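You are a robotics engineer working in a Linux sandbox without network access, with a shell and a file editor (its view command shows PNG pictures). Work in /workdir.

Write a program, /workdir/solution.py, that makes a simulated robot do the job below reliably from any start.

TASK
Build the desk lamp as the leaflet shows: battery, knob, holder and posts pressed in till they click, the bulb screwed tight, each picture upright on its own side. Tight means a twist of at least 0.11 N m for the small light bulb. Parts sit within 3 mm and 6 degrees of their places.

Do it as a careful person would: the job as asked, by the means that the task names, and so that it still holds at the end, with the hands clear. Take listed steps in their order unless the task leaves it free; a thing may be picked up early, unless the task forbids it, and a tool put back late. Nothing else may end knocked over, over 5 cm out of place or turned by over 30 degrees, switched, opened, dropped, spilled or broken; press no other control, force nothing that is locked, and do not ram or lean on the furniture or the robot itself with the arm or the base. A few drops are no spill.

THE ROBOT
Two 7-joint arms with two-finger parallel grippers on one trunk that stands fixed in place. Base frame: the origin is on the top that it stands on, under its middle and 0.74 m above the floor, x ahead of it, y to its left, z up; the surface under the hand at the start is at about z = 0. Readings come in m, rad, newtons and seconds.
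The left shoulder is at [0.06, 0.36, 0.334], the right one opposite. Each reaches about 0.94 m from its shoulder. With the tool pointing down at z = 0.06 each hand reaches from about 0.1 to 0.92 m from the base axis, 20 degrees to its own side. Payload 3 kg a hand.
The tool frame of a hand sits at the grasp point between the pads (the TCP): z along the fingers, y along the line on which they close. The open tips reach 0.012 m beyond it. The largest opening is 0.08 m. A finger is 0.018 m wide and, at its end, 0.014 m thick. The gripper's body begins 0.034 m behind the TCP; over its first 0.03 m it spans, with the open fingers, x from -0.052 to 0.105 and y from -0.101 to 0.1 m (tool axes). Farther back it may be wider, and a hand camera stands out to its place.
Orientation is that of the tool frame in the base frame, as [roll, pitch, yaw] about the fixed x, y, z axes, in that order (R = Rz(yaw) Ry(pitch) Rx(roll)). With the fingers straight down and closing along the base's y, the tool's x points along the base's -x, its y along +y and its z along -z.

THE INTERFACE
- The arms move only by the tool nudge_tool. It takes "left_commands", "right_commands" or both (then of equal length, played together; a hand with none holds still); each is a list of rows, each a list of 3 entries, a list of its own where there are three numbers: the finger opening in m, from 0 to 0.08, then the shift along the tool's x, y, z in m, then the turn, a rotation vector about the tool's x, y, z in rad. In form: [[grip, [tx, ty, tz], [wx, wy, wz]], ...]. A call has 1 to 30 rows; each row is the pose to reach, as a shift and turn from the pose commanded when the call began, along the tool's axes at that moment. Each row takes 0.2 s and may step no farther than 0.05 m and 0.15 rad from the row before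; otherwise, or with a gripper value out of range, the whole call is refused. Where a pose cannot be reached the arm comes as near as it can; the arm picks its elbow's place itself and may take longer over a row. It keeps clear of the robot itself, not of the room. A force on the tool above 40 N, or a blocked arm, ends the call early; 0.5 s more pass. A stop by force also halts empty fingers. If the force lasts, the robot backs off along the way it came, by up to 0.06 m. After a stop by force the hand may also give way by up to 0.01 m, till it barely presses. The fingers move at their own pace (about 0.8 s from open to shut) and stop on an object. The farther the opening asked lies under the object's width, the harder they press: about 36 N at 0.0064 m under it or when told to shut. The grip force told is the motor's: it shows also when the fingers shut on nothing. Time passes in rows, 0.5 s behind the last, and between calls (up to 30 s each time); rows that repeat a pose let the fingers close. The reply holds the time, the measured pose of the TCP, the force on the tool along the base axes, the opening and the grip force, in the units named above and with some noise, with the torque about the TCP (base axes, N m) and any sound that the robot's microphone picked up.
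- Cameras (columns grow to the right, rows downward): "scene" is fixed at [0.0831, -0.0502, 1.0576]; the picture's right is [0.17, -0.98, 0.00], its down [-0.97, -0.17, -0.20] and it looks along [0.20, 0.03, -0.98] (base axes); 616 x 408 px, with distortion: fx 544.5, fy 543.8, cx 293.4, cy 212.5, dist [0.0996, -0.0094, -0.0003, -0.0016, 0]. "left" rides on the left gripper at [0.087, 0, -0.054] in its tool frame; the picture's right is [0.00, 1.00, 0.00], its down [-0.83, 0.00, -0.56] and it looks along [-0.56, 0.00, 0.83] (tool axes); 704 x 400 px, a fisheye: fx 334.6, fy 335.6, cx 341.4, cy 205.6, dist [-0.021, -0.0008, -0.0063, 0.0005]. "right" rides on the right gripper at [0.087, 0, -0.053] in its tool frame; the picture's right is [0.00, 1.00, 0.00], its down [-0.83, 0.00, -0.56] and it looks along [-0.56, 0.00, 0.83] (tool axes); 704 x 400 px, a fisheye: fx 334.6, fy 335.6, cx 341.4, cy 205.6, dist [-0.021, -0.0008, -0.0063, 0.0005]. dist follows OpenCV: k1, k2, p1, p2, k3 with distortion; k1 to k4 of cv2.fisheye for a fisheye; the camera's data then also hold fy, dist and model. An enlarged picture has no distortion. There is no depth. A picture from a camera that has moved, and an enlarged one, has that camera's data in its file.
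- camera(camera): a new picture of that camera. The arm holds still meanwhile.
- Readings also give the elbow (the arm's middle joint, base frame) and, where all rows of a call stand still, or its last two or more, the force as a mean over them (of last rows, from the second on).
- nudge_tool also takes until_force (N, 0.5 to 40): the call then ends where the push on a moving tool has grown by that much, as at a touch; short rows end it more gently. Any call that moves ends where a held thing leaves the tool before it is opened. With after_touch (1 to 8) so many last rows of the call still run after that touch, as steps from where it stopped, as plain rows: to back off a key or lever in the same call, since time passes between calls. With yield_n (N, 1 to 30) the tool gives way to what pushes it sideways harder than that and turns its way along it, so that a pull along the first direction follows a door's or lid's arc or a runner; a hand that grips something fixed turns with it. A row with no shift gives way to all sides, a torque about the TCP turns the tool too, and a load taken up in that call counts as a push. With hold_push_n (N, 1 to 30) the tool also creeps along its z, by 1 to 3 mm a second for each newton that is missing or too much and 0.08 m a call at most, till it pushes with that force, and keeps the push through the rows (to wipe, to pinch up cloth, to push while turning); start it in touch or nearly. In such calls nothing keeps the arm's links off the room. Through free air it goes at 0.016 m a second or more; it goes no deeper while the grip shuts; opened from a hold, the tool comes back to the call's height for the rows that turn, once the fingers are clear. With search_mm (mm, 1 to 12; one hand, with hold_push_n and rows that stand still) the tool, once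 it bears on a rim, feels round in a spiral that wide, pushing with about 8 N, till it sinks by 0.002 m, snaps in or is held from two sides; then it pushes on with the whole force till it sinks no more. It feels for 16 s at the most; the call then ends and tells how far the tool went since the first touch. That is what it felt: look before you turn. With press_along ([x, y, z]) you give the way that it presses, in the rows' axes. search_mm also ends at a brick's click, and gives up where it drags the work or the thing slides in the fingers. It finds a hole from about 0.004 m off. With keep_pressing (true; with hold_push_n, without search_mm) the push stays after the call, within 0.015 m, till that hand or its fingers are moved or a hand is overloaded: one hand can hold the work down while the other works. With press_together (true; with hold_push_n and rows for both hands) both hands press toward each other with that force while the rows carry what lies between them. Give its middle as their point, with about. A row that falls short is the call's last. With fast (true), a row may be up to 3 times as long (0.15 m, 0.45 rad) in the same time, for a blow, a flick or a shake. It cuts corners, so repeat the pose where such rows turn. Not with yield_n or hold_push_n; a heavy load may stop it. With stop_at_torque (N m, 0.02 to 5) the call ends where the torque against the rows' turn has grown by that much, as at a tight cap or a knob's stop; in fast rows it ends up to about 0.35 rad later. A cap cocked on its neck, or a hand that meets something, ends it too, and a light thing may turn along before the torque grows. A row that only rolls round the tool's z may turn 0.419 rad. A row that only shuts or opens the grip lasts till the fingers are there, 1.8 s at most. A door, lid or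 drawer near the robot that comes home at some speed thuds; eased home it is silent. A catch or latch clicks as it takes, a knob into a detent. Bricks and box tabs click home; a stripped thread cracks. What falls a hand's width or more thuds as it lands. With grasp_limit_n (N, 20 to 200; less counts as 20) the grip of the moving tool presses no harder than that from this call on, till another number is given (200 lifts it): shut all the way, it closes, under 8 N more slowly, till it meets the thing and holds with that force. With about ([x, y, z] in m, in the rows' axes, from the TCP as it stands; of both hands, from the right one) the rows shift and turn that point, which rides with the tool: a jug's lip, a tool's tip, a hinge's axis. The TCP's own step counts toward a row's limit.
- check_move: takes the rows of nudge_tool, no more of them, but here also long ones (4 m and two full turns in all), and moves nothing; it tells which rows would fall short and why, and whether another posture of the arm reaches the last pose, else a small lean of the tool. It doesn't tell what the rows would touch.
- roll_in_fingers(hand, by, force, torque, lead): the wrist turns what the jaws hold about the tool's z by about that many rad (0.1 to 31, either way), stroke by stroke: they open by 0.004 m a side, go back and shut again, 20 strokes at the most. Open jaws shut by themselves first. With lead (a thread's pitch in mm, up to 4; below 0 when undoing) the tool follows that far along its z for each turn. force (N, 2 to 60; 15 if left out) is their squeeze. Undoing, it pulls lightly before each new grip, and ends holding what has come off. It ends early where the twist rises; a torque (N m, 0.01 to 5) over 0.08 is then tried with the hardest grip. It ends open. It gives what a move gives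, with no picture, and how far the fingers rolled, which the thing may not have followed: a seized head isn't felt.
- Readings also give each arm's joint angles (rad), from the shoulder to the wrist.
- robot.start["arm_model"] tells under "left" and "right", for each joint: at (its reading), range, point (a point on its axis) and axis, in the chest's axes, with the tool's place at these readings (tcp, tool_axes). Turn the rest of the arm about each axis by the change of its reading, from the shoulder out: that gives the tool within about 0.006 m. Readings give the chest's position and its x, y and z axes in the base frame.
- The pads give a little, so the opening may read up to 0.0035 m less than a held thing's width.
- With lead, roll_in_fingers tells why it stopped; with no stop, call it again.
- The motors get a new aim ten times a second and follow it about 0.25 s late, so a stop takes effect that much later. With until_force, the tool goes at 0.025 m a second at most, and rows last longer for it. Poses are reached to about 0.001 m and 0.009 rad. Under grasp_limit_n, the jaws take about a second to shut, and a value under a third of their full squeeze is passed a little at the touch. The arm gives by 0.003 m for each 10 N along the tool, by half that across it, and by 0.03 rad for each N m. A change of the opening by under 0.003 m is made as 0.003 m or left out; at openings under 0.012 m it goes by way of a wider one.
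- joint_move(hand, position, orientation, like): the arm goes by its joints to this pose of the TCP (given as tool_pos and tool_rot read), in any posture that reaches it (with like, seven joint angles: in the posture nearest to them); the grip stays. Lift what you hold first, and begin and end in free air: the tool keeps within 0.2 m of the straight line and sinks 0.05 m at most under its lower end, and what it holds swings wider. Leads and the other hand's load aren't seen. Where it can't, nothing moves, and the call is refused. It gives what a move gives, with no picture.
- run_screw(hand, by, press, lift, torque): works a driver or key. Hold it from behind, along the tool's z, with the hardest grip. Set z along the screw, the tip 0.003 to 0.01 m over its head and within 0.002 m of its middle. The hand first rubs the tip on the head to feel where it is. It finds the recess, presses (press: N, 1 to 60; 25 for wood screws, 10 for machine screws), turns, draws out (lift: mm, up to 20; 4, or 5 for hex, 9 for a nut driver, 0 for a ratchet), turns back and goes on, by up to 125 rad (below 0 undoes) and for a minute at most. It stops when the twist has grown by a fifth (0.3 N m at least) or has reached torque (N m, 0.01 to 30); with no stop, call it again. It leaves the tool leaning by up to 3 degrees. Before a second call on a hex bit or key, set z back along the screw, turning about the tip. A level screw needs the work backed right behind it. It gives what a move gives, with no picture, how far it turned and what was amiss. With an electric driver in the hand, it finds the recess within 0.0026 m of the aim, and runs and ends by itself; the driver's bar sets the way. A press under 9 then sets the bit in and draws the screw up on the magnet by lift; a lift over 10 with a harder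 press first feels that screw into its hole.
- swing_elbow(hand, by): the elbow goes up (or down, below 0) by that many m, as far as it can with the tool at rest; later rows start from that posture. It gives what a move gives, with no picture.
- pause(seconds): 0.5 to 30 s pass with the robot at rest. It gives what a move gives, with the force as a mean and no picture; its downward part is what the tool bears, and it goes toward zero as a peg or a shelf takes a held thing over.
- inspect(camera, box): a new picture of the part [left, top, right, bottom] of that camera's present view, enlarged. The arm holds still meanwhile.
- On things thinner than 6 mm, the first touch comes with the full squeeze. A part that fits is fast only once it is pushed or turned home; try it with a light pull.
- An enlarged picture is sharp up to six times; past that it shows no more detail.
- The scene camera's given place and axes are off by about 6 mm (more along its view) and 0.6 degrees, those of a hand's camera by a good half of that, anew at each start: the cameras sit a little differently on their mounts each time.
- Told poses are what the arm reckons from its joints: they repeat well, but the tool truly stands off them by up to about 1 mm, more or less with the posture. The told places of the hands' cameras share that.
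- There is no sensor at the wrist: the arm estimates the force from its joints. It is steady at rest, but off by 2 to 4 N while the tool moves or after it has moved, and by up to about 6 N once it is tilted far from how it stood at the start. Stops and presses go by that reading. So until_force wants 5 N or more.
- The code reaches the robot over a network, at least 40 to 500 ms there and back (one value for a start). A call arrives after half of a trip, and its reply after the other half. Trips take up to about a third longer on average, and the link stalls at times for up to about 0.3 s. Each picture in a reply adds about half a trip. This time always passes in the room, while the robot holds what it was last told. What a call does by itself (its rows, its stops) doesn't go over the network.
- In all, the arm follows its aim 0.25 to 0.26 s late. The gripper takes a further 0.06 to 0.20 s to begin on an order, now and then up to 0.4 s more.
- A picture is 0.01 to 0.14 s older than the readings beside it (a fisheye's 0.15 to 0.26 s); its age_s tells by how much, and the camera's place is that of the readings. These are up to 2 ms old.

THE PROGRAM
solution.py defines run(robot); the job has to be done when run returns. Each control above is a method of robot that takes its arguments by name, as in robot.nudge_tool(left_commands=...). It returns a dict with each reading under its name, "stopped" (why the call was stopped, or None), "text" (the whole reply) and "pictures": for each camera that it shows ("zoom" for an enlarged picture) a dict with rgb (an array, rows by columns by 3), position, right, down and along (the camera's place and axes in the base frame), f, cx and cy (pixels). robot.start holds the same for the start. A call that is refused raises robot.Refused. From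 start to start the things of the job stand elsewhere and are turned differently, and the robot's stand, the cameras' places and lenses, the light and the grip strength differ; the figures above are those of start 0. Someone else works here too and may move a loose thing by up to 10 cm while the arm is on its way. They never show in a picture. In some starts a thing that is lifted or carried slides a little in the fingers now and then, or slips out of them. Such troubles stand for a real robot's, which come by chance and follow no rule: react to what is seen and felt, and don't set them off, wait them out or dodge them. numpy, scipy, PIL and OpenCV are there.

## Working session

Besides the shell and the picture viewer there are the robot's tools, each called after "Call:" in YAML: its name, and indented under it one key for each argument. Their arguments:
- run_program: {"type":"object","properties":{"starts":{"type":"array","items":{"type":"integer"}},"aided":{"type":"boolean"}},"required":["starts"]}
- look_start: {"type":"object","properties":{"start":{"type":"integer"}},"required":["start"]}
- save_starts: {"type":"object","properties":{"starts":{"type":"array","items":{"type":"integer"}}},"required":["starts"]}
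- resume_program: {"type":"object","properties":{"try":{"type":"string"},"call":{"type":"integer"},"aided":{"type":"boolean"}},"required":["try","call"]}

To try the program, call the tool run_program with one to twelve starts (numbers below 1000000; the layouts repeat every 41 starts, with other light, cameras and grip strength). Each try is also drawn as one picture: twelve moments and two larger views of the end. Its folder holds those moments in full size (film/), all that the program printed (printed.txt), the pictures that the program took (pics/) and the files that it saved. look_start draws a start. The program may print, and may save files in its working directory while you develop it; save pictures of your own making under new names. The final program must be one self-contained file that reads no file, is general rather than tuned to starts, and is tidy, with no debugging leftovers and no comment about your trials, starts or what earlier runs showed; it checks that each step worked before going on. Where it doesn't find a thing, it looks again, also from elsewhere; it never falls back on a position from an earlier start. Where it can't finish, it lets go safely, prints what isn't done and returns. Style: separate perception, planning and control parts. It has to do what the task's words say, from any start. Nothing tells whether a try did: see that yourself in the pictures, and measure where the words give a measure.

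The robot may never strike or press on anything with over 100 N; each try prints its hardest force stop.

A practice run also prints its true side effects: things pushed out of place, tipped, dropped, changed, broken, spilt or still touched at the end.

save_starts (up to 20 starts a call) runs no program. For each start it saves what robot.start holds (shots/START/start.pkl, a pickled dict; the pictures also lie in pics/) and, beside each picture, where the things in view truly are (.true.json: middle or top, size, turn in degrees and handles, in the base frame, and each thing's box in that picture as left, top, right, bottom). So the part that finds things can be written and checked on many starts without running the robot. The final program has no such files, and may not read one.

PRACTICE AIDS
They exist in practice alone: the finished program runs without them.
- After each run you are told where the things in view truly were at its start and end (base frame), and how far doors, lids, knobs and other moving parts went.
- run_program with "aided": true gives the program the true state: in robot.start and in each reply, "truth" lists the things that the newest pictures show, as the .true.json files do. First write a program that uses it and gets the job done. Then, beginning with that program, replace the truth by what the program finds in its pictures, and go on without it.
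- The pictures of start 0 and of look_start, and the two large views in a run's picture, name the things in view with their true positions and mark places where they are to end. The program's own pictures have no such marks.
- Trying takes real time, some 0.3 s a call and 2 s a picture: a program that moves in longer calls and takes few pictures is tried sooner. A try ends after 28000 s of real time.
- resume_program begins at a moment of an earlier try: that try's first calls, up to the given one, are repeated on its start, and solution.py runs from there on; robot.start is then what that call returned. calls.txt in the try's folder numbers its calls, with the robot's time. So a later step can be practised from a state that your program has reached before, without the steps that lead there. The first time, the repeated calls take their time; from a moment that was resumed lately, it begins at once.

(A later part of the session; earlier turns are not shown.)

```bash
cd /workdir/dev; sed -n 95,160p ../runs/035_start49/log.txt | cut -c1-180; tail -5 ../runs/035_start49/log.txt | cut -c1-180; grep -c Setback ../runs/035_start49/log.txt
```

```text
===== knob after call 101 cpu 47 real 504
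 102  194.2 travel    left  nudge_tool [349.6  25.6 212.1] F [-0.7  2.  -0.5] Mz 0.01 w 37.0 g 0 rows 5 [  -0.36    0.43 -120.      0.      0.      0.  ]   
 103  198.0 travel    left  joint_move [ 126.6 -158.7  210.4] F [ 1.3  0.1 -2.6] Mz -0.03 w 37.0 g 0    
 104  204.2 travel    left  nudge_tool [ 127.  -158.7   70.1] F [-0.4  1.  -0.2] Mz 0.16 w 37.0 g 0 rows 6 [-59.18   0.01 126.88  -0.     0.    -0.  ] {'until_force': 10.0}  
 105  205.4 pick      left  nudge_tool [ 127.  -158.7   70.1] F [-0.5  0.9 -0.1] Mz 0.16 w 59.9 g 0 rows 1 [-0.  0.  0. -0.  0. -0.]   
 106  206.5 snap      left  pause      [ 127.  -158.7   70.1] F [-0.5  1.  -0.3] Mz 0.16 w 59.9 g 0    
     fit 17 (call 107) locate KNOB match 0.84 moved [ 0.41  0.53 -0.6   0.87 -3.07  3.11]
 108  208.5 close_on  left  nudge_tool [ 117.8 -163.5   47.6] F [-0.9  1.7 -2. ] Mz 0.18 w 35.2 g 0 rows 1 [-0.43  0.1  24.9  -2.43 -2.71 -0.72] {'until_force': 8.0}  
 109  209.6 close_on  left  pause      [ 117.8 -163.5   47.8] F [-1.   1.5 -2. ] Mz 0.17 w 35.2 g 0    
 110  212.6 close_on  left  nudge_tool [ 105.4 -170.6   15.1] F [-1.   0.6 -1.1] Mz 0.06 w 35.2 g 0 rows 12 [-0.51 -0.12 35.31 -2.43 -2.71 -0.72] {'until_force': 8.0}  
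 111  213.8 close_on  left  nudge_tool [ 105.4 -170.7   15.1] F [-1.   0.6 -1.2] Mz 0.06 w 22.2 g 26 rows 1 [ 0.  0. -0.  0. -0. -0.]   
 112  214.9 close_on  left  pause      [ 105.4 -170.7   15.1] F [-0.9  0.6 -1. ] Mz 0.06 w 22.2 g 26    
 113  216.4 pick      left  nudge_tool [ 105.1 -170.    60.3] F [-0.9  0.3 -0.3] Mz 0.03 w 22.2 g 26 rows 4 [ 18.89  -0.03 -40.84   0.    -0.    -0.  ]   
 114  221.1 travel    left  nudge_tool [ 105.4 -171.   120.5] F [-0.6 -0.8 -3.3] Mz 0.00 w 22.2 g 26 rows 3 [ 25.19  -0.04 -54.46   0.    -0.    -0.  ]   
 115  222.8 travel    left  joint_move [ 150.3 -157.1  132.5] F [-2.5  0.3 -0.3] Mz 0.04 w 0.0 g 21   {'heard': 'thud'} stopped (left hand): the held thing left the tool
 116  224.5 check_load left  pause      [ 149.2 -157.6  132.8] F [-1.6 -0.5 -0.5] Mz 0.03 w 0.0 g 21    
Setback: the knob slipped out of the fingers
 117  225.8 travel    left  nudge_tool [ 149.  -157.1  212.8] F [-1.5 -0.1 -1.9] Mz -0.02 w 0.0 g 21 rows 3 [ 33.71   0.26 -72.55   0.    -0.    -0.  ]   
 118  227.7 travel    left  joint_move [364.5  71.8 373.2] F [ 0.9 -0.2 -1.7] Mz -0.10 w 0.0 g 20    
 119  230.2 travel    left  joint_move [330.4 341.4 469.9] F [-0.4  0.6 -0.5] Mz -0.05 w 0.0 g 21    
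 120  232.1 travel    right joint_move [ 372.4 -253.   457.1] F [-3.  -0.1  0.9] Mz 0.11 w 79.9 g 0    
 121  233.2 snap      right pause      [ 372.3 -253.3  457.1] F [-2.7 -0.2  0.7] Mz 0.09 w 79.9 g 0    
 123  235.1 travel    right joint_move [380.5 -53.4 457.1] F [-2.6 -1.   1.1] Mz 0.13 w 79.9 g 0    
 124  236.2 snap      right pause      [380.6 -53.8 457.1] F [-2.6 -1.1  1.1] Mz 0.11 w 79.9 g 0    
 126  238.5 travel    right joint_move [ 329.4 -342.3  469.7] F [-0.6  0.7 -0.6] Mz -0.09 w 79.9 g 0    
 127  241.2 travel    left  joint_move [382.2  98.5 452.3] F [-0.6 -0.2 -0.9] Mz 0.05 w 0.0 g 20    
 128  242.4 snap      left  pause      [382.1  98.4 452.3] F [-0.6 -0.2 -0.9] Mz 0.04 w 0.0 g 21    
 130  244.2 travel    left  joint_move [373.  329.3 452.3] F [ 1.2 -0.1 -2.8] Mz -0.09 w 0.0 g 21    
 131  245.3 snap      left  pause      [372.6 328.5 452.6] F [-0.4 -2.3 -1.2] Mz -0.24 w 0.0 g 21    
 133  278.6 travel    left  joint_move [438.7 146.  323.2] F [ 0.1 -0.5 -0.2] Mz 0.13 w 0.0 g 21    
 134  281.6 travel    left  joint_move [360.8 -53.4 214.4] F [-0.4  3.3  0.1] Mz 0.05 w 0.0 g 20    
 135  284.6 travel    left  nudge_tool [361.2 -53.7 155. ] F [-0.4  0.  -1. ] Mz 0.14 w 0.0 g 21 rows 3 [-2.74  0.   59.94  0.   -0.   -0.  ] {'until_force': 10.0}  
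 136  285.7 snap      left  pause      [361.2 -53.6 155.1] F [-0.4  0.  -1. ] Mz 0.14 w 0.0 g 20    
     fit 18 (call 137) berth KNOB match 0.07 moved [-0.53 -2.26  1.26  5.57 -1.39  0.09]
 138  288.2 travel    left  nudge_tool [361.8 -54.4 214.4] F [ 0.6  0.7 -1.8] Mz -0.03 w 0.0 g 21 rows 2 [  2.74  -0.   -59.94   0.    -0.    -0.  ]   
 139  291.1 travel    left  joint_move [346.1 -35.  213.4] F [ 0.3  0.9 -1.4] Mz 0.00 w 0.0 g 20    
 140  294.0 travel    left  joint_move [330.5 -16.6 214.3] F [ 0.3  1.7 -1.5] Mz 0.06 w 0.0 g 20    
 141  297.0 travel    left  nudge_tool [330.1 -16.1 154.6] F [-0.4 -0.2 -1.5] Mz 0.12 w 0.0 g 21 rows 3 [-2.74  0.   59.94 -0.   -0.    0.  ] {'until_force': 10.0}  
 142  298.2 snap      left  pause      [330.1 -16.  154.7] F [-0.5 -0.2 -1.4] Mz 0.12 w 0.0 g 20    
     fit 19 (call 143) berth KNOB match 0.09 moved [ 0.11  0.9   0.39 -1.11  1.48 -0.27]
     leads [[154.0, -377.0]] 0s
 144  300.2 travel    left  nudge_tool [329.9 -16.2 214.4] F [-0.2  0.9 -1.4] Mz -0.07 w 0.0 g 20 rows 3 [  2.74  -0.   -59.94  -0.    -0.     0.  ]   
 145  301.8 travel    left  joint_move [404.2 170.2 364.5] F [-1.8 -0.3 -1.6] Mz 0.03 w 0.0 g 20    
 146  303.4 travel    left  joint_move [329.7 342.7 470.1] F [-1.3  1.6 -0.8] Mz 0.04 w 0.0 g 20    
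 147  304.9 travel    right joint_move [ 219.8 -394.6  204.6] F [-2.6 -0.6  2. ] Mz -0.01 w 79.9 g 0    
 148  306.4 travel    right nudge_tool [ 220.9 -394.   185.3] F [-2.9 -1.1  1.5] Mz 0.10 w 79.9 g 0 rows 1 [-13.45   0.07  14.8   -0.     0.    -0.  ] {'until_force': 10.0}  
 149  307.5 snap      right pause      [ 220.9 -394.   185.4] F [-2.9 -1.   1.5] Mz 0.09 w 79.9 g 0    
     study score 0.86 at [ 154.05 -376.74   17.08] z axis [ 0.17  0.98 -0.03] 0s
     fit 20 (call 150) study KNOB match 0.83 moved [ -5.5    1.17   0.38 172.52  26.17   8.88]
Setback: there is no way on with the knob
Setback: there is no way on with the knob
 151  338.5 travel    right nudge_tool [ 220.4 -394.2  204.8] F [-4.2  0.9  1.1] Mz 0.00 w 79.9 g 0 rows 1 [ 13.45  -0.07 -14.8   -0.     0.    -0.  ]   
 152  340.7 travel    right joint_move [ 372.5 -253.3  457.7] F [-3.5  0.9 -0.6] Mz 0.12 w 79.9 g 0    
 153  341.9 snap      right pause      [ 372.4 -253.5  457.5] F [-3.8  0.6 -0.7] Mz 0.11 w 79.9 g 0    
 155  343.7 travel    right joint_move [380.6 -53.  456.7] F [-2.  -0.6  0.7] Mz 0.07 w 79.9 g 0    
 156  344.8 snap      right pause      [380.8 -53.5 456.4] F [-2.2 -0.3  1. ] Mz 0.07 w 79.9 g 0    
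 158  347.1 travel    right joint_move [ 329.8 -342.2  469.8] F [-0.6  0.7  2. ] Mz 0.02 w 79.9 g 0    
 159  349.8 travel    left  joint_move [382.7  98.3 452.5] F [-1.   0.  -0.7] Mz -0.08 w 0.0 g 20    
 160  351.0 snap      left  pause      [382.6  98.3 452.5] F [-1.1  0.  -0.7] Mz -0.07 w 0.0 g 19    
 162  353.0 travel    left  joint_move [372.8 328.4 452.6] F [-1.6 -0.4 -2.2] Mz -0.08 w 0.0 g 20    
 163  354.2 snap      left  pause      [373.  328.6 452.5] F [-1.5 -0.9 -1.6] Mz -0.10 w 0.0 g 20    
Setback: there is no way on with the knob
Setback: there is no way on with the knob
Setback: there is no way on with the knob
Setback: there is no way on with the knob
 165  386.8 travel    left  joint_move [329.8 342.1 470.2] F [ 1.4  1.2 -0.5] Mz 0.03 w 0.0 g 20    
 205  498.0 snap      left  pause      [373.1 327.  452.3] F [-1.  -0.7  0.1] Mz -0.03 w 0.0 g 20    
Setback: there is no way on with the knob
Stopped: the knob couldn't be fitted. Not fitted: knob, holder, bulb, post 1, post 2, post 3, post 4, tree, rocket, star, heart, roof.
 207  529.9 travel    left  joint_move [330.  342.1 469.9] F [0.7 0.4 0. ] Mz 0.08 w 0.0 g 20    
===== end after call 207 cpu 1211 real 2055
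16
```

```bash
cd /workdir/dev; sed -n 143,190p ../runs/035_start52/log.txt | cut -c1-260; grep -c Setback ../runs/035_start52/log.txt; grep -h "out of reach" ../runs/035_start52/texts.txt | head -3 | cut -c1-400;  grep -h "out of reach" ../runs/035_start54/texts.txt ../runs/034_start4/texts.txt | head -3 | cut -c1-400
```

```text
 148  277.9 travel    right joint_move [ 330.  -341.9  469.9] F [-0.6  0.5  0.4] Mz -0.03 w 33.1 g 0    
 149  282.2 travel    left  joint_move [408.3 210.6 366.2] F [0.2 1.2 0.8] Mz 0.05 w 37.0 g 0    
 150  284.0 travel    left  joint_move [380.5  59.8 213.9] F [1.7 0.4 0.7] Mz 0.16 w 37.0 g 0    
 151  285.9 travel    left  joint_move [ 348.1 -134.5  198.8] F [1.2 1.  0.7] Mz 0.04 w 37.0 g 0    
 152  288.1 travel    left  joint_move [ 257.8 -255.3  148.9] F [2.2 0.7 1.5] Mz 0.16 w 37.0 g 0    
 153  289.6 travel    left  joint_move [ 232.2 -343.6  168.2] F [ 2.3 -1.1 -1.1] Mz 0.02 w 37.0 g 0    
 154  294.3 travel    left  nudge_tool [ 232.3 -343.8   68.4] F [ 2.6 -0.3 -1.7] Mz 0.13 w 37.0 g 0 rows 4 [-50.05   0.55  86.57   0.    -0.     0.  ] {'until_force': 10.0}  
 155  295.6 pick      left  nudge_tool [ 232.2 -343.8   68.3] F [ 2.6 -0.3 -1.7] Mz 0.13 w 60.0 g 0 rows 1 [ 0.  0. -0.  0. -0.  0.]   
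 156  296.8 snap      left  pause      [ 232.3 -343.8   68.3] F [ 2.6 -0.2 -1.9] Mz 0.13 w 60.0 g 0    
     fit 24 (call 157) locate HOLDER match 0.91 moved [ 0.71  0.66  0.41 -0.39 -1.92 -2.6 ]
 158  298.9 close_on  left  nudge_tool [ 221.4 -337.6   47.2] F [ 1.2 -0.6  1.6] Mz 0.13 w 39.0 g 0 rows 1 [ 0.41  0.92 24.42 -1.53 -7.91 -2.92] {'until_force': 8.0}  
 159  300.1 close_on  left  pause      [ 221.4 -337.7   47.4] F [ 1.4 -0.7  1.7] Mz 0.13 w 39.0 g 0    
 160  302.0 close_on  left  nudge_tool [ 215.7 -334.    37. ] F [ 1.4 -2.2  1.4] Mz -0.03 w 39.0 g 0 rows 12 [ 0.34  0.41 35.08 -8.01  4.12  4.84] {'until_force': 8.0} {'left hand out of reach, approached as far as the arm can': "row 6 (row 6: the arm would me
Setback: the left arm fell short
 161  306.8 travel    left  nudge_tool [ 215.3 -335.3  177.2] F [ 1.5 -0.2  1.8] Mz -0.04 w 39.0 g 0 rows 5 [  69.2    -0.92 -121.7    -0.      0.     -0.  ]   
 162  308.2 travel    left  joint_move [ 267.1 -214.9  163.7] F [2.1 1.3 1.5] Mz 0.16 w 39.0 g 0    
 163  310.5 travel    left  joint_move [ 301.1 -112.2  179.2] F [2.6 0.8 0.4] Mz 0.06 w 39.0 g 0    
 164  313.4 travel    left  joint_move [ 199.5 -307.7  220.4] F [ 0.2 -0.4  0.7] Mz 0.01 w 39.0 g 0    
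 165  319.0 travel    left  nudge_tool [ 199.8 -308.   101.8] F [ 1.3  0.4 -0.2] Mz 0.13 w 39.0 g 0 rows 6 [ -0.35 -36.51 135.15  -0.    -0.    -0.  ] {'until_force': 10.0} {'left hand out of reach, approached as far as the arm can': "row 6 (row 6: the arm wou
Setback: the left arm fell short
 166  320.8 travel    left  nudge_tool [ 199.5 -307.9  121.8] F [ 1.1 -0.3 -0.5] Mz 0.06 w 39.0 g 0 rows 1 [  0.02   5.21 -19.31  -0.    -0.    -0.  ]   
 167  322.0 travel    left  joint_move [ 200.  -307.5  119.7] F [ 2.8 -0.9  0.3] Mz 0.03 w 39.0 g 0    
 168  323.6 travel    left  nudge_tool [ 200.2 -307.3  101.3] F [2.5 0.  1. ] Mz -0.02 w 39.0 g 0 rows 2 [ -0.1  -10.43  38.62   0.    -0.     0.  ] {'until_force': 10.0} {'left hand out of reach, approached as far as the arm can': "row 2 (row 2: the arm would
Setback: the left arm fell short
 169  325.9 travel    left  nudge_tool [ 200.5 -307.2  220.7] F [ 0.8 -0.3 -0.2] Mz 0.07 w 39.0 g 0 rows 5 [   0.24   31.03 -115.92   -0.      0.      0.  ]   
 170  328.0 travel    left  joint_move [ 294.6 -162.9  289.1] F [ 0.8  1.  -0.4] Mz -0.01 w 39.0 g 0    
 171  330.0 travel    left  joint_move [332.1  23.9 456.7] F [0.4 0.7 1.4] Mz -0.07 w 39.0 g 0    
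 172  332.1 travel    left  joint_move [329.3 341.8 469.8] F [0.9 2.  1.2] Mz 0.08 w 39.0 g 0    
 173  334.0 travel    right joint_move [ 373.  -250.6  462.7] F [-1.8 -0.6  0.2] Mz 0.04 w 33.1 g 0    
 174  335.1 snap      right pause      [ 373.  -250.8  462.6] F [-1.3 -0.1  0. ] Mz 0.03 w 33.1 g 0    
 176  337.1 travel    right joint_move [380.3 -50.3 461.4] F [-1.8 -0.8  0.3] Mz -0.18 w 33.1 g 0    
 177  338.2 snap      right pause      [380.3 -50.4 461.9] F [-2.  -0.6  0.6] Mz -0.18 w 33.1 g 0    
 179  340.7 travel    right joint_move [ 329.9 -342.3  469.7] F [-1.4  0.6  0.6] Mz 0.02 w 33.1 g 0    
 180  342.9 travel    left  joint_move [380.9  99.4 450.3] F [ 2.5 -2.   0.1] Mz -0.09 w 39.0 g 0    
 181  344.1 snap      left  pause      [380.8  99.4 450.1] F [ 2.2 -1.9  0.2] Mz -0.09 w 39.0 g 0    
 183  346.0 travel    left  joint_move [371.2 329.5 450.8] F [ 3.7 -1.1 -0.2] Mz 0.02 w 39.0 g 0    
 184  347.2 snap      left  pause      [371.2 329.3 451. ] F [ 3.6 -1.   0. ] Mz 0.03 w 39.0 g 0    
 186  379.4 travel    left  joint_move [359.2  15.1 400.3] F [ 0.   1.4 -0.3] Mz -0.02 w 39.0 g 0    
 187  381.2 travel    left  joint_move [ 309.9 -162.9  274.6] F [ 1.1  1.4 -2. ] Mz -0.04 w 39.0 g 0    
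 188  382.9 travel    left  joint_move [ 200.4 -307.7  219.6] F [ 0.1 -0.6 -0.5] Mz 0.01 w 39.0 g 0    
 189  388.5 travel    left  nudge_tool [ 200.1 -307.7  101.4] F [ 0.  -1.3 -0.7] Mz 0.09 w 39.0 g 0 rows 6 [ -0.35 -36.51 135.15  -0.    -0.    -0.  ] {'until_force': 10.0} {'left hand out of reach, approached as far as the arm can': "row 6 (row 6: the arm wou
Setback: the left arm fell short
 190  394.4 travel    left  nudge_tool [ 200.6 -307.3  222.1] F [0.6 0.8 0.9] Mz -0.02 w 39.0 g 0 rows 4 [   0.24   31.03 -115.92   -0.      0.      0.  ]   
 191  397.2 travel    left  joint_move [ 293.2 -122.3  211.1] F [3.  0.2 1.3] Mz 0.03 w 39.0 g 0    
 192  399.2 travel    left  joint_move [ 212.7 -246.2  161.3] F [-0.2 -0.8 -0.1] Mz -0.07 w 39.0 g 0    
 193  400.9 travel    left  joint_move [ 226.2 -300.5  160.1] F [ 1.7  1.4 -0.2] Mz 0.14 w 39.0 g 0    
 194  402.3 travel    left  joint_move [ 231.9 -342.9  169.1] F [ 2.6  0.1 -0.5] Mz 0.01 w 39.0 g 0    
 195  406.9 travel    left  nudge_tool [ 232.6 -342.4   68.7] F [2.  0.1 2.6] Mz 0.25 w 39.0 g 0 rows 5 [-49.78   0.21  86.73   0.     0.     0.  ] {'until_force': 10.0}  
16
left hand out of reach, approached as far as the arm can: row 6 (row 6: the arm would meet the robot's body; short by 0.005 m and 0.0 rad)
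left hand out of reach, approached as far as the arm can: row 6 (row 6: the arm would meet the robot's body; short by 0.022 m and 0.0 rad)
left hand out of reach, approached as far as the arm can: row 2 (row 2: the arm would meet the robot's body; short by 0.021 m and 0.0 rad)
left hand out of reach, approached as far as the arm can: row 1 (row 1: the arm would meet the robot's body; short by 0.014 m and 0.0 rad)
right hand out of reach, approached as far as the arm can: row 3 (row 3: the arm would meet the robot's body; short by 0.014 m and 0.0 rad)
right hand out of reach, approached as far as the arm can: row 3 (row 3: the arm would meet the robot's body; short by 0.014 m and 0.0 rad)
```

```bash
cd /workdir/dev; sed -n 755,860p ../runs/035_start54/log.txt | grep -v "travel\|snap" | cut -c1-180
```

```text
 746 1447.8 relax     left  pause      [412.5  -0.8 112.1] F [-0.1  0.8 -0.3] Mz 0.10 w 2.4 g 36    
 747 1448.9 relax     left  nudge_tool [412.5  -0.8 112.1] F [-0.1  0.7 -0.3] Mz 0.09 w 2.4 g 36 rows 1 [ 0.  0.  0.  0. -0.  0.]   
 748 1450.2 let_go    left  nudge_tool [412.3  -0.8 112.1] F [ 1.1  1.  -1.7] Mz 0.07 w 13.4 g 0 rows 1 [ 0.  0.  0.  0. -0.  0.]   
 749 1451.8 let_go    left  nudge_tool [412.   -0.2 172.2] F [-0.9 -0.3 -3.4] Mz -0.17 w 13.4 g 0 rows 3 [ -0.12   0.02 -60.     0.    -0.     0.  ]   
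     fit 104 (call 751) locate [('Solid match 0.65 moved [-0.45  0.21  0.03 -0.61  1.19 -1.32]
     fit 105 (call 752) confirm heart match 0.89 moved [-0.05  0.59  0.66  1.49 -6.04 -1.04]
===== roof after call 752 cpu 98 real 2155
 759 1468.0 pick      right nudge_tool [106.6 166.9  78.5] F [-0.4 -1.7  1.2] Mz 0.01 w 59.6 g 0 rows 1 [ 0.  0.  0. -0. -0. -0.]   
     fit 106 (call 761) locate ROOF match 0.70 moved [-0.29  1.42 -1.19 -1.5   1.28  2.15]
 762 1472.2 close_on  right nudge_tool [105.9 175.9  54.5] F [-1.1 -1.1  0.5] Mz 0.31 w 28.6 g 0 rows 2 [-0.8   0.15 26.32 -2.85  0.69 -3.4 ] {'until_force': 8.0}  
 763 1473.6 close_on  right pause      [105.9 175.9  54.3] F [-1.1 -1.   0.5] Mz 0.29 w 28.6 g 0    
 764 1476.9 close_on  right nudge_tool [105.9 188.8  20.9] F [ 0.2 -2.4  1.1] Mz 0.18 w 28.6 g 0 rows 12 [-0.57 -0.37 35.5   0.22  0.7   5.05] {'until_force': 8.0}  
 765 1478.5 close_on  right nudge_tool [106.2 188.7  21.1] F [ 0.2 -2.3  0.8] Mz 0.16 w 16.9 g 36 rows 1 [-0.  0.  0.  0. -0. -0.]   
 766 1479.9 close_on  right pause      [106.2 188.7  21.1] F [ 0.2 -2.1  0.7] Mz 0.04 w 16.9 g 36    
 767 1481.7 pick      right nudge_tool [106.  188.5  65.8] F [ 0.9 -2.  -1.6] Mz -0.12 w 16.9 g 36 rows 4 [-15.36   0.   -42.3    0.    -0.    -0.  ]   
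 770 1487.8 check_load right pause      [339.8  77.3 251.4] F [ 0.  -1.7 -1.8] Mz 0.18 w 0.0 g 28    
Setback: the roof slipped out of the fingers
     fit 107 (call 788) berth ROOF match 0.15 moved [ 0.17 -0.16 -0.   -0.46  6.27  5.52]
     fit 108 (call 792) berth ROOF match 0.23 moved [ -0.35   0.64   0.55   4.66 -11.81   5.11]
     leads [[305.0, 244.0]] 1s
     study score 0.32 at [304.74 231.23  17.93] z axis [-0.03  0.06  1.  ] 1s
     fit 109 (call 796) study ROOF match 0.18 moved [ -2.7  -13.11   5.96 -67.01 -15.6  -18.49]
     fit 110 (call 802) study ROOF match 0.05 moved [ -2.7  -13.11   5.96 -67.01 -15.6  -18.49]
     fit 111 (call 808) study ROOF match 0.16 moved [ -2.7  -13.11   5.96 -67.01 -15.6  -18.49]
     leads [[307.0, 232.0]] 1s
     study score 0.31 at [304.53 230.76  15.49] z axis [-0.01  0.05  1.  ] 1s
     fit 112 (call 830) study ROOF match 0.17 moved [ -2.64  -1.27   3.5  -52.51   3.1  -20.25]
     fit 113 (call 837) study ROOF match 0.15 moved [ -2.64  -1.27   3.5  -52.51   3.1  -20.25]
     fit 114 (call 842) study ROOF match 0.10 moved [ -2.64  -1.27   3.5  -52.51   3.1  -20.25]
Setback: the roof isn't to be found
```

```bash
cd /workdir/dev; cat p2_kit.py p4_find.py; cat dw.py
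```

```text
# ======================================================================================
# The kit. The base's frame has x toward the knob's side and y toward the back.
# ======================================================================================

DECK = 20.0
LAMP_AXIS_Y = 30.0
POST_HOLES = [(x, LAMP_AXIS_Y + y) for y in (40, -40) for x in (-40, 40)]
CLIP_X, SHAFT_X, CONTROLS_Y = -25.0, 36.0, -58.0
STAND_PLACES = [(x, 35.0, 18.0) for x in (-78, -26, 26, 78)]
RACK_PLACES = [(x, 0.0, 4.0) for x in (-123, -41, 41, 123)]
QUADRANTS = [(s, t) for s in (-1, 1) for t in (-1, 1)]


def clip_walls():
    ends = [box((s * 25, s * 27.5), 32.8, (DECK, 29)) for s in (-1, 1)]
    sides = [box((s * 12, s * 25), (t * 13.9, t * 16.4), (DECK, 29)) for s, t in QUADRANTS]
    return [wall + (CLIP_X, CONTROLS_Y, 0) for wall in ends + sides]


def post_pieces(at=(0, 0, 0)):
    prongs = [np.vstack([box((2 * s, 8 * s), (2 * t, 8 * t), (0, 106)), box((3 * s, 8 * s), (3 * t, 8 * t), (106, 110))])
              for s, t in QUADRANTS]
    return [*[Solid(prong + at, DARK) for prong in prongs], Solid(box(8, 8, (0, 110)) + at, DARK, traced=False),
            Solid(lathe((3, 110), (3, 117.8), (1.8, 119)) + at, DARK)]


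def peg(width):
    return np.vstack([square(width, 0), square(width, -9.6), square(width - 2.8, -11)])


def panel_shape(colour, *half):
    """A panel whose picture is given by the right half of its outline, from the bottom up."""
    rim = np.array([(x, -1.5, z) for x, z in half] + [(-x, -1.5, z) for x, z in half[-2:0:-1]])
    return Shape(Solid(np.vstack([box(71, 3, (3, 109)), box(67, 3, (0, 3))]), WOOD),
                 Mark(rim, colour, traced=False), Mark(rim * (-1, -1, 1), colour, traced=False))


BASE = Shape(
    Solid(box(120, 180, (2.3, DECK)), WOOD),
    *[Mark(square(10.8, DECK, x, y)) for x, y in POST_HOLES], Mark(square(14.8, DECK, 0, LAMP_AXIS_Y)),
    *[Solid(wall, DARK) for wall in clip_walls()],
    Solid(lathe((8, DECK), (8, 24), x=SHAFT_X, y=CONTROLS_Y)),
    Solid(lathe((3, 24), (3, 34), (2, 35), x=SHAFT_X, y=CONTROLS_Y)),
    bulk=[box(120, 180, (0, DECK)), *clip_walls(), box(7, 7, (DECK, 35)) + (SHAFT_X, CONTROLS_Y, 0)])
BATTERY = Shape(
    Solid(rounded(box((-24.25, 20.75), 26.5, (0, 17)), 1.5), BLUE),
    Mark(square(1, 0) * (11.5, 24.5, 0) + (14, 0, 17), WHITE),
    Solid(box((20.75, 24.25), 20, (5, 12)), traced=False))
KNOB = Shape(Solid(lathe((11.8, 0), (11.8, 15), (10.5, 16.5)), RED), Mark(ring(3.3, 0)[::-1], ANY))
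HOLDER = Shape(Solid(lathe((14, 0), (14, 26)), WHITE), Solid(peg(14), WHITE), Mark(ring(7.3, 26), ANY))
BULB = Shape(
    Solid(lathe(*[(17.5 * math.cos(a), 43.5 + 17.5 * math.sin(a)) for a in np.linspace(-0.35, 1.5, 13)], (9.4, 24)), WHITE),
    Solid(lathe((8.4, 17.4), (12.4, 34)), WHITE), Solid(lathe((3.7, 0), (6.7, 3), (6.7, 18))),
    bulk=[box(35, 35, (28, 61)), box(22, 22, (17, 28)), box(14, 14, (0, 17))])
POST = Shape(*post_pieces(), Solid(peg(10), DARK))
PANELS = {
    "tree": panel_shape(GREEN, (0, 17), (5, 17), (5, 27), (26, 27), (11, 49), (20, 49), (7, 69), (14, 69), (0, 91)),
    "rocket": panel_shape(BLUE, (0, 28), (9, 28), (24, 19), (24, 34), (14, 47), (14, 65), (9, 81), (0, 91)),
    "star": panel_shape(YELLOW, (0, 40), (17, 30), (13, 50), (27, 62), (9, 64), (0, 82)),
    "heart": panel_shape(RED, (0, 26), (10, 40), (20, 51), (26, 62), (24, 74), (16, 80), (7, 79), (0, 68))}
ROOF = Shape(
    Solid(box(108, 108, (0, 6)), WOOD),
    *[Mark(ring(3.8, 6, 40 * s, 40 * t), ANY) for s, t in QUADRANTS],
    *[Mark(ring(5, 6, 12 * (s + t), 12 * (s - t)), ANY) for s, t in QUADRANTS],
    Solid(lathe((9, 6), (9, 23), (8, 24)), DARK), bulk=[box(108, 108, (0, 6)), box(18, 18, (6, 24))])

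STAND = Shape(Solid(box(200, 110, (0, 18)), WOOD), *[Mark(square(16, 18, x, -30)) for x in (-52, 52)])
FULL_STAND = Shape(*STAND.pieces, *[Solid(box(16, 16, (0, 110)) + at, DARK) for at in STAND_PLACES], kind=STAND)
RACK = Shape(Solid(box(332, 60, (0, 20)), WOOD))
FULL_RACK = Shape(*RACK.pieces, *[Solid(box(71, 3, (16, 109)) + at, traced=False) for at in RACK_PLACES], kind=RACK)
SHADE = Shape(Solid(box(83, 83, (DECK, 130)) + (0, LAMP_AXIS_Y, 0), traced=False))
LEAFLET = Shape(Solid(box(420, (0, 300), (-3, 0)), WHITE), bulk=[box(420, (-6, 300), (-170, 0))])
LEAFLET_FOOT = Shape(Solid(box(420, (0, 70), (-3, 0)), WHITE))
FINGER = Shape(Solid(box(19, (0, 15), (-8.5, 12))),
               Solid([(x, y, z) for x in (-10, 10) for y, z in ((9, -8), (15, 12), (19, -8), (30, -34), (19, -34))]))
PALM = Shape(Solid(box(48, 208, (-150, -34))), Solid(box((-52, 115), 48, (-95, -40))))


def stances(shape, turns, *tilts, period=2 * math.pi):
    """The ways in which a shape may rest on the table: each tilt, turned in steps about the vertical."""
    rests = [shift(z=-apply(tilt, shape.points)[:, 2].min()) @ tilt for tilt in tilts or [np.eye(4)]]
    return [turn(z=period * k / turns) @ rest for rest in rests for k in range(turns)]


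ON_SIDE, ON_HEAD = turn(y=math.pi / 2), turn(x=math.pi)
STANCES = {
    BASE: stances(BASE, 60), STAND: stances(STAND, 60), RACK: stances(RACK, 45, period=math.pi),
    LEAFLET_FOOT: [turn(z=a - math.pi / 2) @ shift(z=0.006) @ turn(x=math.pi / 3) for a in np.linspace(-0.4, 0.4, 21)],
    BATTERY: stances(BATTERY, 24), KNOB: stances(KNOB, 1), HOLDER: stances(HOLDER, 24, ON_SIDE),
    BULB: stances(BULB, 24, turn(y=1.31)), ROOF: stances(ROOF, 15, period=math.pi / 2)}
# How each part may lie after a fall.
TUMBLES = {
    BATTERY: stances(BATTERY, 24, *[turn(x=k * math.pi / 2) for k in range(4)]),
    KNOB: STANCES[KNOB] + stances(KNOB, 1, ON_HEAD) + stances(KNOB, 16, ON_SIDE),
    HOLDER: STANCES[HOLDER] + stances(HOLDER, 3, ON_HEAD, period=math.pi / 2),
    BULB: STANCES[BULB], ROOF: STANCES[ROOF], POST: stances(POST, 48, ON_SIDE),
    **{shape: stances(shape, 48, turn(x=math.pi / 2)) for shape in PANELS.values()}}


# ======================================================================================
# Perception: finding things
# ======================================================================================

# By how much a thing may be off what is believed: along x, y, z, about x, y, z, and about its own axis.
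RESTING = (0.01, 0.01, 0.7 * MM, 0.008, 0.008, 0.2, 0.0)
NEARLY = (0.004, 0.004, 0.8 * MM, 0.008, 0.008, 0.05, 0.0)
TUMBLED = (0.01, 0.01, 0.004, 0.08, 0.08, 0.2, 0.0)
SEATED = (0.001, 0.001, 0.003, 0.03, 0.03, 0.03, 0.0)
LODGED = (0.003, 0.003, 0.003, 0.06, 0.06, 0.06, 0.0)
IN_HAND = (0.002, 0.4 * MM, 0.002, 0.012, 0.05, 0.02, 0.0)
IN_OTHER_HAND = (0.002, 0.001, 0.002, 0.015, 0.05, 0.02, 0.0)
TABLE_MIDDLE, TABLE_STEPS, TABLE_PITCH = np.array([0.3, 0.0, 0.012]), 140, 0.005


@dataclass
class Find:
    score: float
    thing: Thing


def respin(view, thing, frame, spread, blockers=()):
    """Fits the turn of a round thing, which may have rolled, about its own axis; returns its pose and how well it matches."""
    angles = np.radians(np.arange(-40, 50, 8))
    merit = [match_of(view, thing.shape, thing.pose @ turn(z=angle), blockers) - 0.05 * abs(angle) for angle in angles]
    pose = thing.pose @ turn(z=angles[np.argmax(merit)])
    return refine([view], Thing(thing.shape, pose), frame, (*spread[:6], 0.1), 1.5 * MM, blockers)


def settle(view, thing, spread, reach, blockers=()):
    """Fits a resting thing to a view."""
    frame = shift(*thing.middle)
    pose, match = refine([view], thing, frame, spread, reach, blockers)
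    return respin(view, Thing(HOLDER, pose), frame, spread, blockers) if thing.shape is HOLDER else (pose, match)


def spot(view, shape, around, radius, blockers=()):
    """The likeliest pose of a shape that rests within `radius` of a place."""
    best = Find(0.0, None)
    for score, pose in search(view, shape, STANCES[shape.kind], around, radius, blockers)[:3]:
        if score > max(0.3, best.score):
            pose, match = settle(view, Thing(shape, pose), RESTING, 0.002 + 0.05 * shape.radius, blockers)
            best = max(best, Find(score * (0.5 + 0.5 * match), Thing(shape, pose)), key=lambda find: find.score)
    return best


def patches(view, shape, colour, blockers):
    """Places on the table that show about as much of a colour as the shape would."""
    mask = (view.flattened(TABLE_MIDDLE, TABLE_STEPS, TABLE_PITCH, blockers) == colour).astype(np.float32)
    size = int(min(1.2 * shape.radius, 0.09) / TABLE_PITCH) + 1
    share = cv2.blur(mask, (size, size)) - cv2.blur(mask, (3 * size, 3 * size))
    for _ in range(10):
        _, most, _, at = cv2.minMaxLoc(share)
        if most < 0.12:
            return
        cv2.circle(share, at, int(shape.radius / TABLE_PITCH) + 1, 0, -1)
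        place = TABLE_MIDDLE[:2] + (np.array(at) - TABLE_STEPS) * TABLE_PITCH
        if 0 < place[0] < 0.78 and abs(place[1]) < 0.66:
            yield place


def find_things(views, shapes, known):
    """Looks for the named shapes all over the table; `known` things are ruled out. Returns those found."""
    finds = [(name, spot(view, shape, place, 0.01 + min(shape.radius, 0.12), known))
             for name, shape in shapes.items() for view in views for place in patches(view, shape, shape.main_colour, known)]
    found = {}
    for name, find in sorted(finds, key=lambda pair: -pair[1].score):
        if find.score > 0.5 and name not in found and not any(overlap(find.thing, other) for other in found.values()):
            found[name] = find.thing
    return found


def overlap(a, b):
    def covers(thing, point):
        return (np.abs(apply(inv(thing.pose), point) - thing.shape.middle) < thing.shape.high - thing.shape.middle + 0.004).all()
    return covers(a, b.middle) or covers(b, a.middle)


def leads(views, shape, known):
    """Rough poses at which a lost part may be lying, the likeliest first."""
    finds = [search(view, shape, TUMBLES[shape], place, 0.01 + shape.radius, known)[0]
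             for view in views for colour in shape.colours for place in patches(view, shape, colour, known)]
    things = []
    for score, pose in sorted(finds, key=lambda find: -find[0]):
        if score > 0.3 and not any(overlap(Thing(shape, pose), other) for other in things):
            things.append(Thing(shape, pose))
    return things


def propped(thing, others, eye):
    """The pose of a thing that seems, from the eye, to lie on the table, if it really lies or leans on the others."""
    shape, middle = thing.shape, thing.middle
    points = apply(thing.pose, shape.low + (shape.high - shape.low) * np.mgrid[0:1:9j, 0:1:9j, 0:1:9j].reshape(3, -1).T)
    ground = np.zeros(len(points))
    for other, corners in [(other, corners) for other in others for corners in other.shape.bulk]:
        if (top := apply(other.pose, corners)[:, 2].max()) < 0.05:
            local = apply(inv(other.pose), points)
            over = ((local > corners.min(0)) & (local < corners.max(0)))[:, :2].all(1)
            ground[over] = np.maximum(ground[over], top)
    levers = np.c_[np.ones(len(points)), points[:, 1] - middle[1], middle[0] - points[:, 0]]
    lift, *tilt = linprog((1, 0, 0), -levers, np.maximum(points[:, 2], 0) - ground, bounds=[(0, 1), *[(-0.5, 0.5)] * 2]).x
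    return shift(*middle + (eye - middle) * lift / (eye - middle)[2]) @ turn(*tilt) @ shift(*-middle) @ thing.pose


def study(views, lead, known):
    """How a lost part lies near a lead, going by close views of which the first is from above."""
    shape, finds = lead.shape, []
    for _, flat in search(views[0], shape, TUMBLES[shape], lead.middle, 0.035, known)[:6]:
        raised = propped(Thing(shape, flat), known, views[0].pose[:3, 3])
        for pose in [flat, raised] if gap(flat, raised)[0] > MM else [flat]:
            pose, _ = refine(views, Thing(shape, pose), shift(*apply(pose, shape.middle)), TUMBLED, 0.005, known)
            agreement = [search(view, shape, [pose], apply(pose, shape.middle), 0, known)[0][0]
                         * (0.5 + 0.5 * match_of(view, shape, pose, known)) for view in views]
            finds.append(Find(float(np.mean(agreement)), Thing(shape, pose)))
    return max(finds, key=lambda find: find.score)


def find_leaflet(views):
    finds = [spot(view, LEAFLET_FOOT, (0.56, 0.06), 0.2) for view in views]
    best = max(finds, key=lambda find: find.score)
    if best.score < 0.15:
        return None
    return Thing(LEAFLET, refine(views, Thing(LEAFLET, best.thing.pose), shift(*best.thing.middle), RESTING, 0.008)[0])


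def right_edge(views):
    """The y at which the table ends on the right, or None if no view shows it."""
    for view in views:
        flat = view.flattened(TABLE_MIDDLE * (1, 1, 0), TABLE_STEPS, TABLE_PITCH)[:, TABLE_STEPS - 25:TABLE_STEPS + 25]
        first = int(np.argmax((flat == TABLE).mean(1) > 0.5))
        if first > 3 and (flat[first - 3] != ANY).mean() > 0.5:
            return TABLE_MIDDLE[1] + (first - TABLE_STEPS) * TABLE_PITCH
    return None


def panels_in(rack, views):
    """In which slot each panel stands, going by the pictures' colours; None if the views don't tell."""
    poses, names = [rack.pose @ shift(*np.array(place) * MM) for place in RACK_PLACES], list(PANELS)
    face = np.stack(np.meshgrid(np.linspace(-25, 25, 11), 0, np.linspace(28, 85, 11)), -1).reshape(-1, 3) * MM
    votes = np.zeros((len(poses), len(names)))
    for view in views:
        for k, pose in enumerate(poses):
            pixels = view.pixels(apply(inv(view.pose) @ pose, face))
            facing = abs(unit(apply(inv(pose), view.pose[:3, 3]))[1])
            seen = view.colours_at(pixels)[view.shows(pixels)]
            votes[k] += [facing * (seen == PANELS[name].pieces[1].colour).sum() for name in names]
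    slots, which = linear_sum_assignment(votes, maximize=True)
    if (votes[slots, which] < 3).sum() > 1:
        return None
    return {names[k]: Thing(PANELS[names[k]], poses[slot]) for slot, k in zip(slots, which)}


def calibrate(views, base):
    """From views of the base by one hand: the correction to its camera's mount, and the base's pose."""
    fits = [(view, *refine([view], base, base.pose, (0.01, 0.01, 0.01, 0.03, 0.03, 0.03, 0), 0.01)) for view in views]
    seen = [(view.pose, inv(view.pose) @ pose) for view, pose, match in fits if match > 0.5]
    if len(seen) < 3:
        return None
    level = flat_pose(*base.pose[:2, 3], yaw_of(base.pose))
    noise = np.array([0.2, 0.2, 0.3, 1.5, 1.5, 0.7]) * MM
    doubt = np.array([3, 3, 5, 7, 7, 7, 20, 20, 0.4, 1.5, 1.5, 100]) * MM

    def misses(x):
        back, mount = inv(level @ step_pose(x[6:])), step_pose(x[:6])
        return np.concatenate([step_of(back @ camera @ mount @ pose) / noise for camera, pose in seen] + [x / doubt])

    fit = least_squares(misses, np.zeros(12), x_scale=MM, loss="soft_l1", f_scale=2.0)
    if np.sqrt(np.mean(fit.fun ** 2)) > 2.5:
        return None
    return step_pose(fit.x[:6]), level @ step_pose(fit.x[6:])


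def in_fingers(view, held, tool, spread=IN_HAND):
    """Fits a held thing, which may have slid or swung between the pads; returns its pose and how well it matches."""
    shape, local = held.shape, inv(tool) @ held.pose
    step = 1.2 * MM / np.linalg.norm(apply(local, shape.points), axis=1).max()
    swings = np.array([turn(y=k * step) for k in range(-int(0.25 / step), int(0.25 / step) + 1)])
    depths = np.arange(-0.006, min(0.012 - apply(local, shape.points)[:, 2].min(), 0.028), MM)
    slides = np.array([shift(x * MM, 0, z) for x in range(-6, 7) for z in depths])
    starts = list(likeliest(view, held, (tool @ slides[:, None] @ swings @ local).reshape(-1, 4, 4), 5))
    if shape is ROOF:
        spread, spins = (*spread[:6], 0.1), np.array([turn(z=angle) for angle in np.arange(-0.5, 0.5, step)])
        poses = tool @ np.array([shift(z=z) for z in depths[::2]])[:, None, None] @ swings[::2, None] @ local @ spins
        starts += list(likeliest(view, held, poses.reshape(-1, 4, 4), 3))
    best = refine([view], held, tool, spread, 0.002)
    needed = best[1] + 0.03
    for pose in starts:
        for reach in (0.002, 0.001):
            pose, match = refine([view], Thing(shape, pose), tool, spread, reach)
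        if match > needed:
            best, needed = (pose, match), match
    return respin(view, Thing(shape, best[0]), tool, spread) if shape is HOLDER else best


def in_seat(view, thing, blockers, spread=SEATED):
    """Fits a thing that should be in its seat, but may stand proud or askew; returns its pose and how well it matches."""
    best = refine([view], thing, thing.pose, spread, 0.003, blockers)
    middle = thing.pose @ shift(*thing.shape.middle)
    starts = [(shift(z=height) @ thing.pose, spread) for height in (0.004, 0.008)]
    if best[1] < 0.5 and thing.shape.radius < 0.04:
        starts += [(shift(z=0.004) @ middle @ turn(*tilt) @ inv(middle) @ thing.pose, LODGED)
                   for tilt in ((0.3, 0), (-0.3, 0), (0, 0.2), (0, -0.2))]
    for pose, doubt in starts:
        other = refine([view], Thing(thing.shape, pose), thing.pose, doubt, 0.003, blockers)
        best = other if other[1] > best[1] + 0.1 else best
    return best
import pickle,json,sys,time,glob
for _f in ['p0_geo','p1_shapes','p2_kit','p3_vision','p4_find','p5_plan','p6_moves']: exec(open(f'/workdir/dev/{_f}.py').read())
np.set_printoptions(precision=2,suppress=True,linewidth=170)
def _shape(n): return Shape(*[globals()[t](p/MM,c,tr) for t,p,c,tr in n]) if isinstance(n,list) else PANELS[n] if n in PANELS else globals()[n]
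def state(path):
    st=pickle.load(open(path,'rb')); C={h:Chain(st['start'],h) for h in HANDS}; W=World([c.shoulder for c in C.values()])
    for n,(s,p) in st['things'].items(): W.put(n,Thing(_shape(s),p),st['carriers'][n])
    W.right_wall=st['wall']; return W,Tactics(Planner(W,C))
def plot(W,balls=None,f='/workdir/tmp/a.png',k=800):
    im=np.full((int(.9*k),int(1.3*k),3),255,'u1'); px=lambda p:np.c_[(.65-p[:,1])*k,(.82-p[:,0])*k].astype(np.int32)
    for P,b in W.boxes()[2:]:
        c=apply(P,b); cv2.polylines(im,[cv2.convexHull(px(c))],True,(0,0,0) if c[:,2].max()>.05 else (0,140,0),1)
    for n,t in W.things.items(): cv2.putText(im,n,tuple(px(t.middle[None])[0].tolist()),0,.35,(200,0,0))
    if balls is not None:
        for b in balls: cv2.circle(im,tuple(px(b[None,:3])[0].tolist()),int(b[3]*k),(0,0,255),1)
    if f: cv2.imwrite(f,im)
    return im
PART={p.name:p for p in STEPS}
def fits(run):
    out=[]
    with open(f'/workdir/runs/{run}/fits.pkl','rb') as f:
        while True:
            try: out.append(pickle.load(f))
            except EOFError: return {o['n']:o for o in out}
def fview(o):
    return View(dict(rgb=cv2.imdecode(o['jpg'],1),f=o['f'],cx=o['c'][0],cy=o['c'][1]),o['cam'],o['balance'],[Thing(_shape(n),p) for n,p in o['hands']])
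def fblock(o): return [Thing(_shape(n),p) for n,p in o['blockers']]
def G(im,gam=.55): return (255*(im[...,::-1]/255.)**gam).astype('u1')
def draw(v,items,im=None):
    im=G(v.rgb).copy() if im is None else im
    for shape,pose,b in items:
        L=outline(v,shape,inv(v.pose)@pose,b,500)
        for p,r in zip(L.pixels,L.rim): cv2.circle(im,tuple((p*16).round().astype(int)),14,(0,255,255) if r else (255,0,255),-1,cv2.LINE_AA,4)
    return im
def tile(ims,cols,w=None):
    if w: ims=[cv2.resize(i,(w,int(w*i.shape[0]/i.shape[1])),interpolation=cv2.INTER_AREA) for i in ims]
    H=max(i.shape[0] for i in ims); Wd=max(i.shape[1] for i in ims); ims=[np.pad(i,((0,H-i.shape[0]),(0,Wd-i.shape[1]),(0,0))) for i in ims]
    while len(ims)%cols: ims.append(ims[0]*0)
    cv2.imwrite('/workdir/tmp/a.png',np.vstack([np.hstack(ims[i:i+cols]) for i in range(0,len(ims),cols)]))
def show(run,ns,cols=3,w=520):
    F=fits(run); ims=[]
    for n in ns:
        o=F[n]; v=fview(o); im=draw(v,[(_shape(o['shape']),o['pose'],fblock(o))]); cv2.putText(im,'%d %s %.2f'%(n,o['who'],o['match']),(8,28),0,.9,(255,255,255),2); ims.append(im)
    tile(ims,cols,w)
if __name__=='__main__' and len(sys.argv)>2 and sys.argv[0].endswith('dw.py'): show(sys.argv[1],eval(sys.argv[2]),*map(int,sys.argv[3:]))
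```

```bash
cd /workdir/dev; python3 dw.py 035_start54 "[109,110,111,112,113,114]" 3 500
```

```text
(no output)
```

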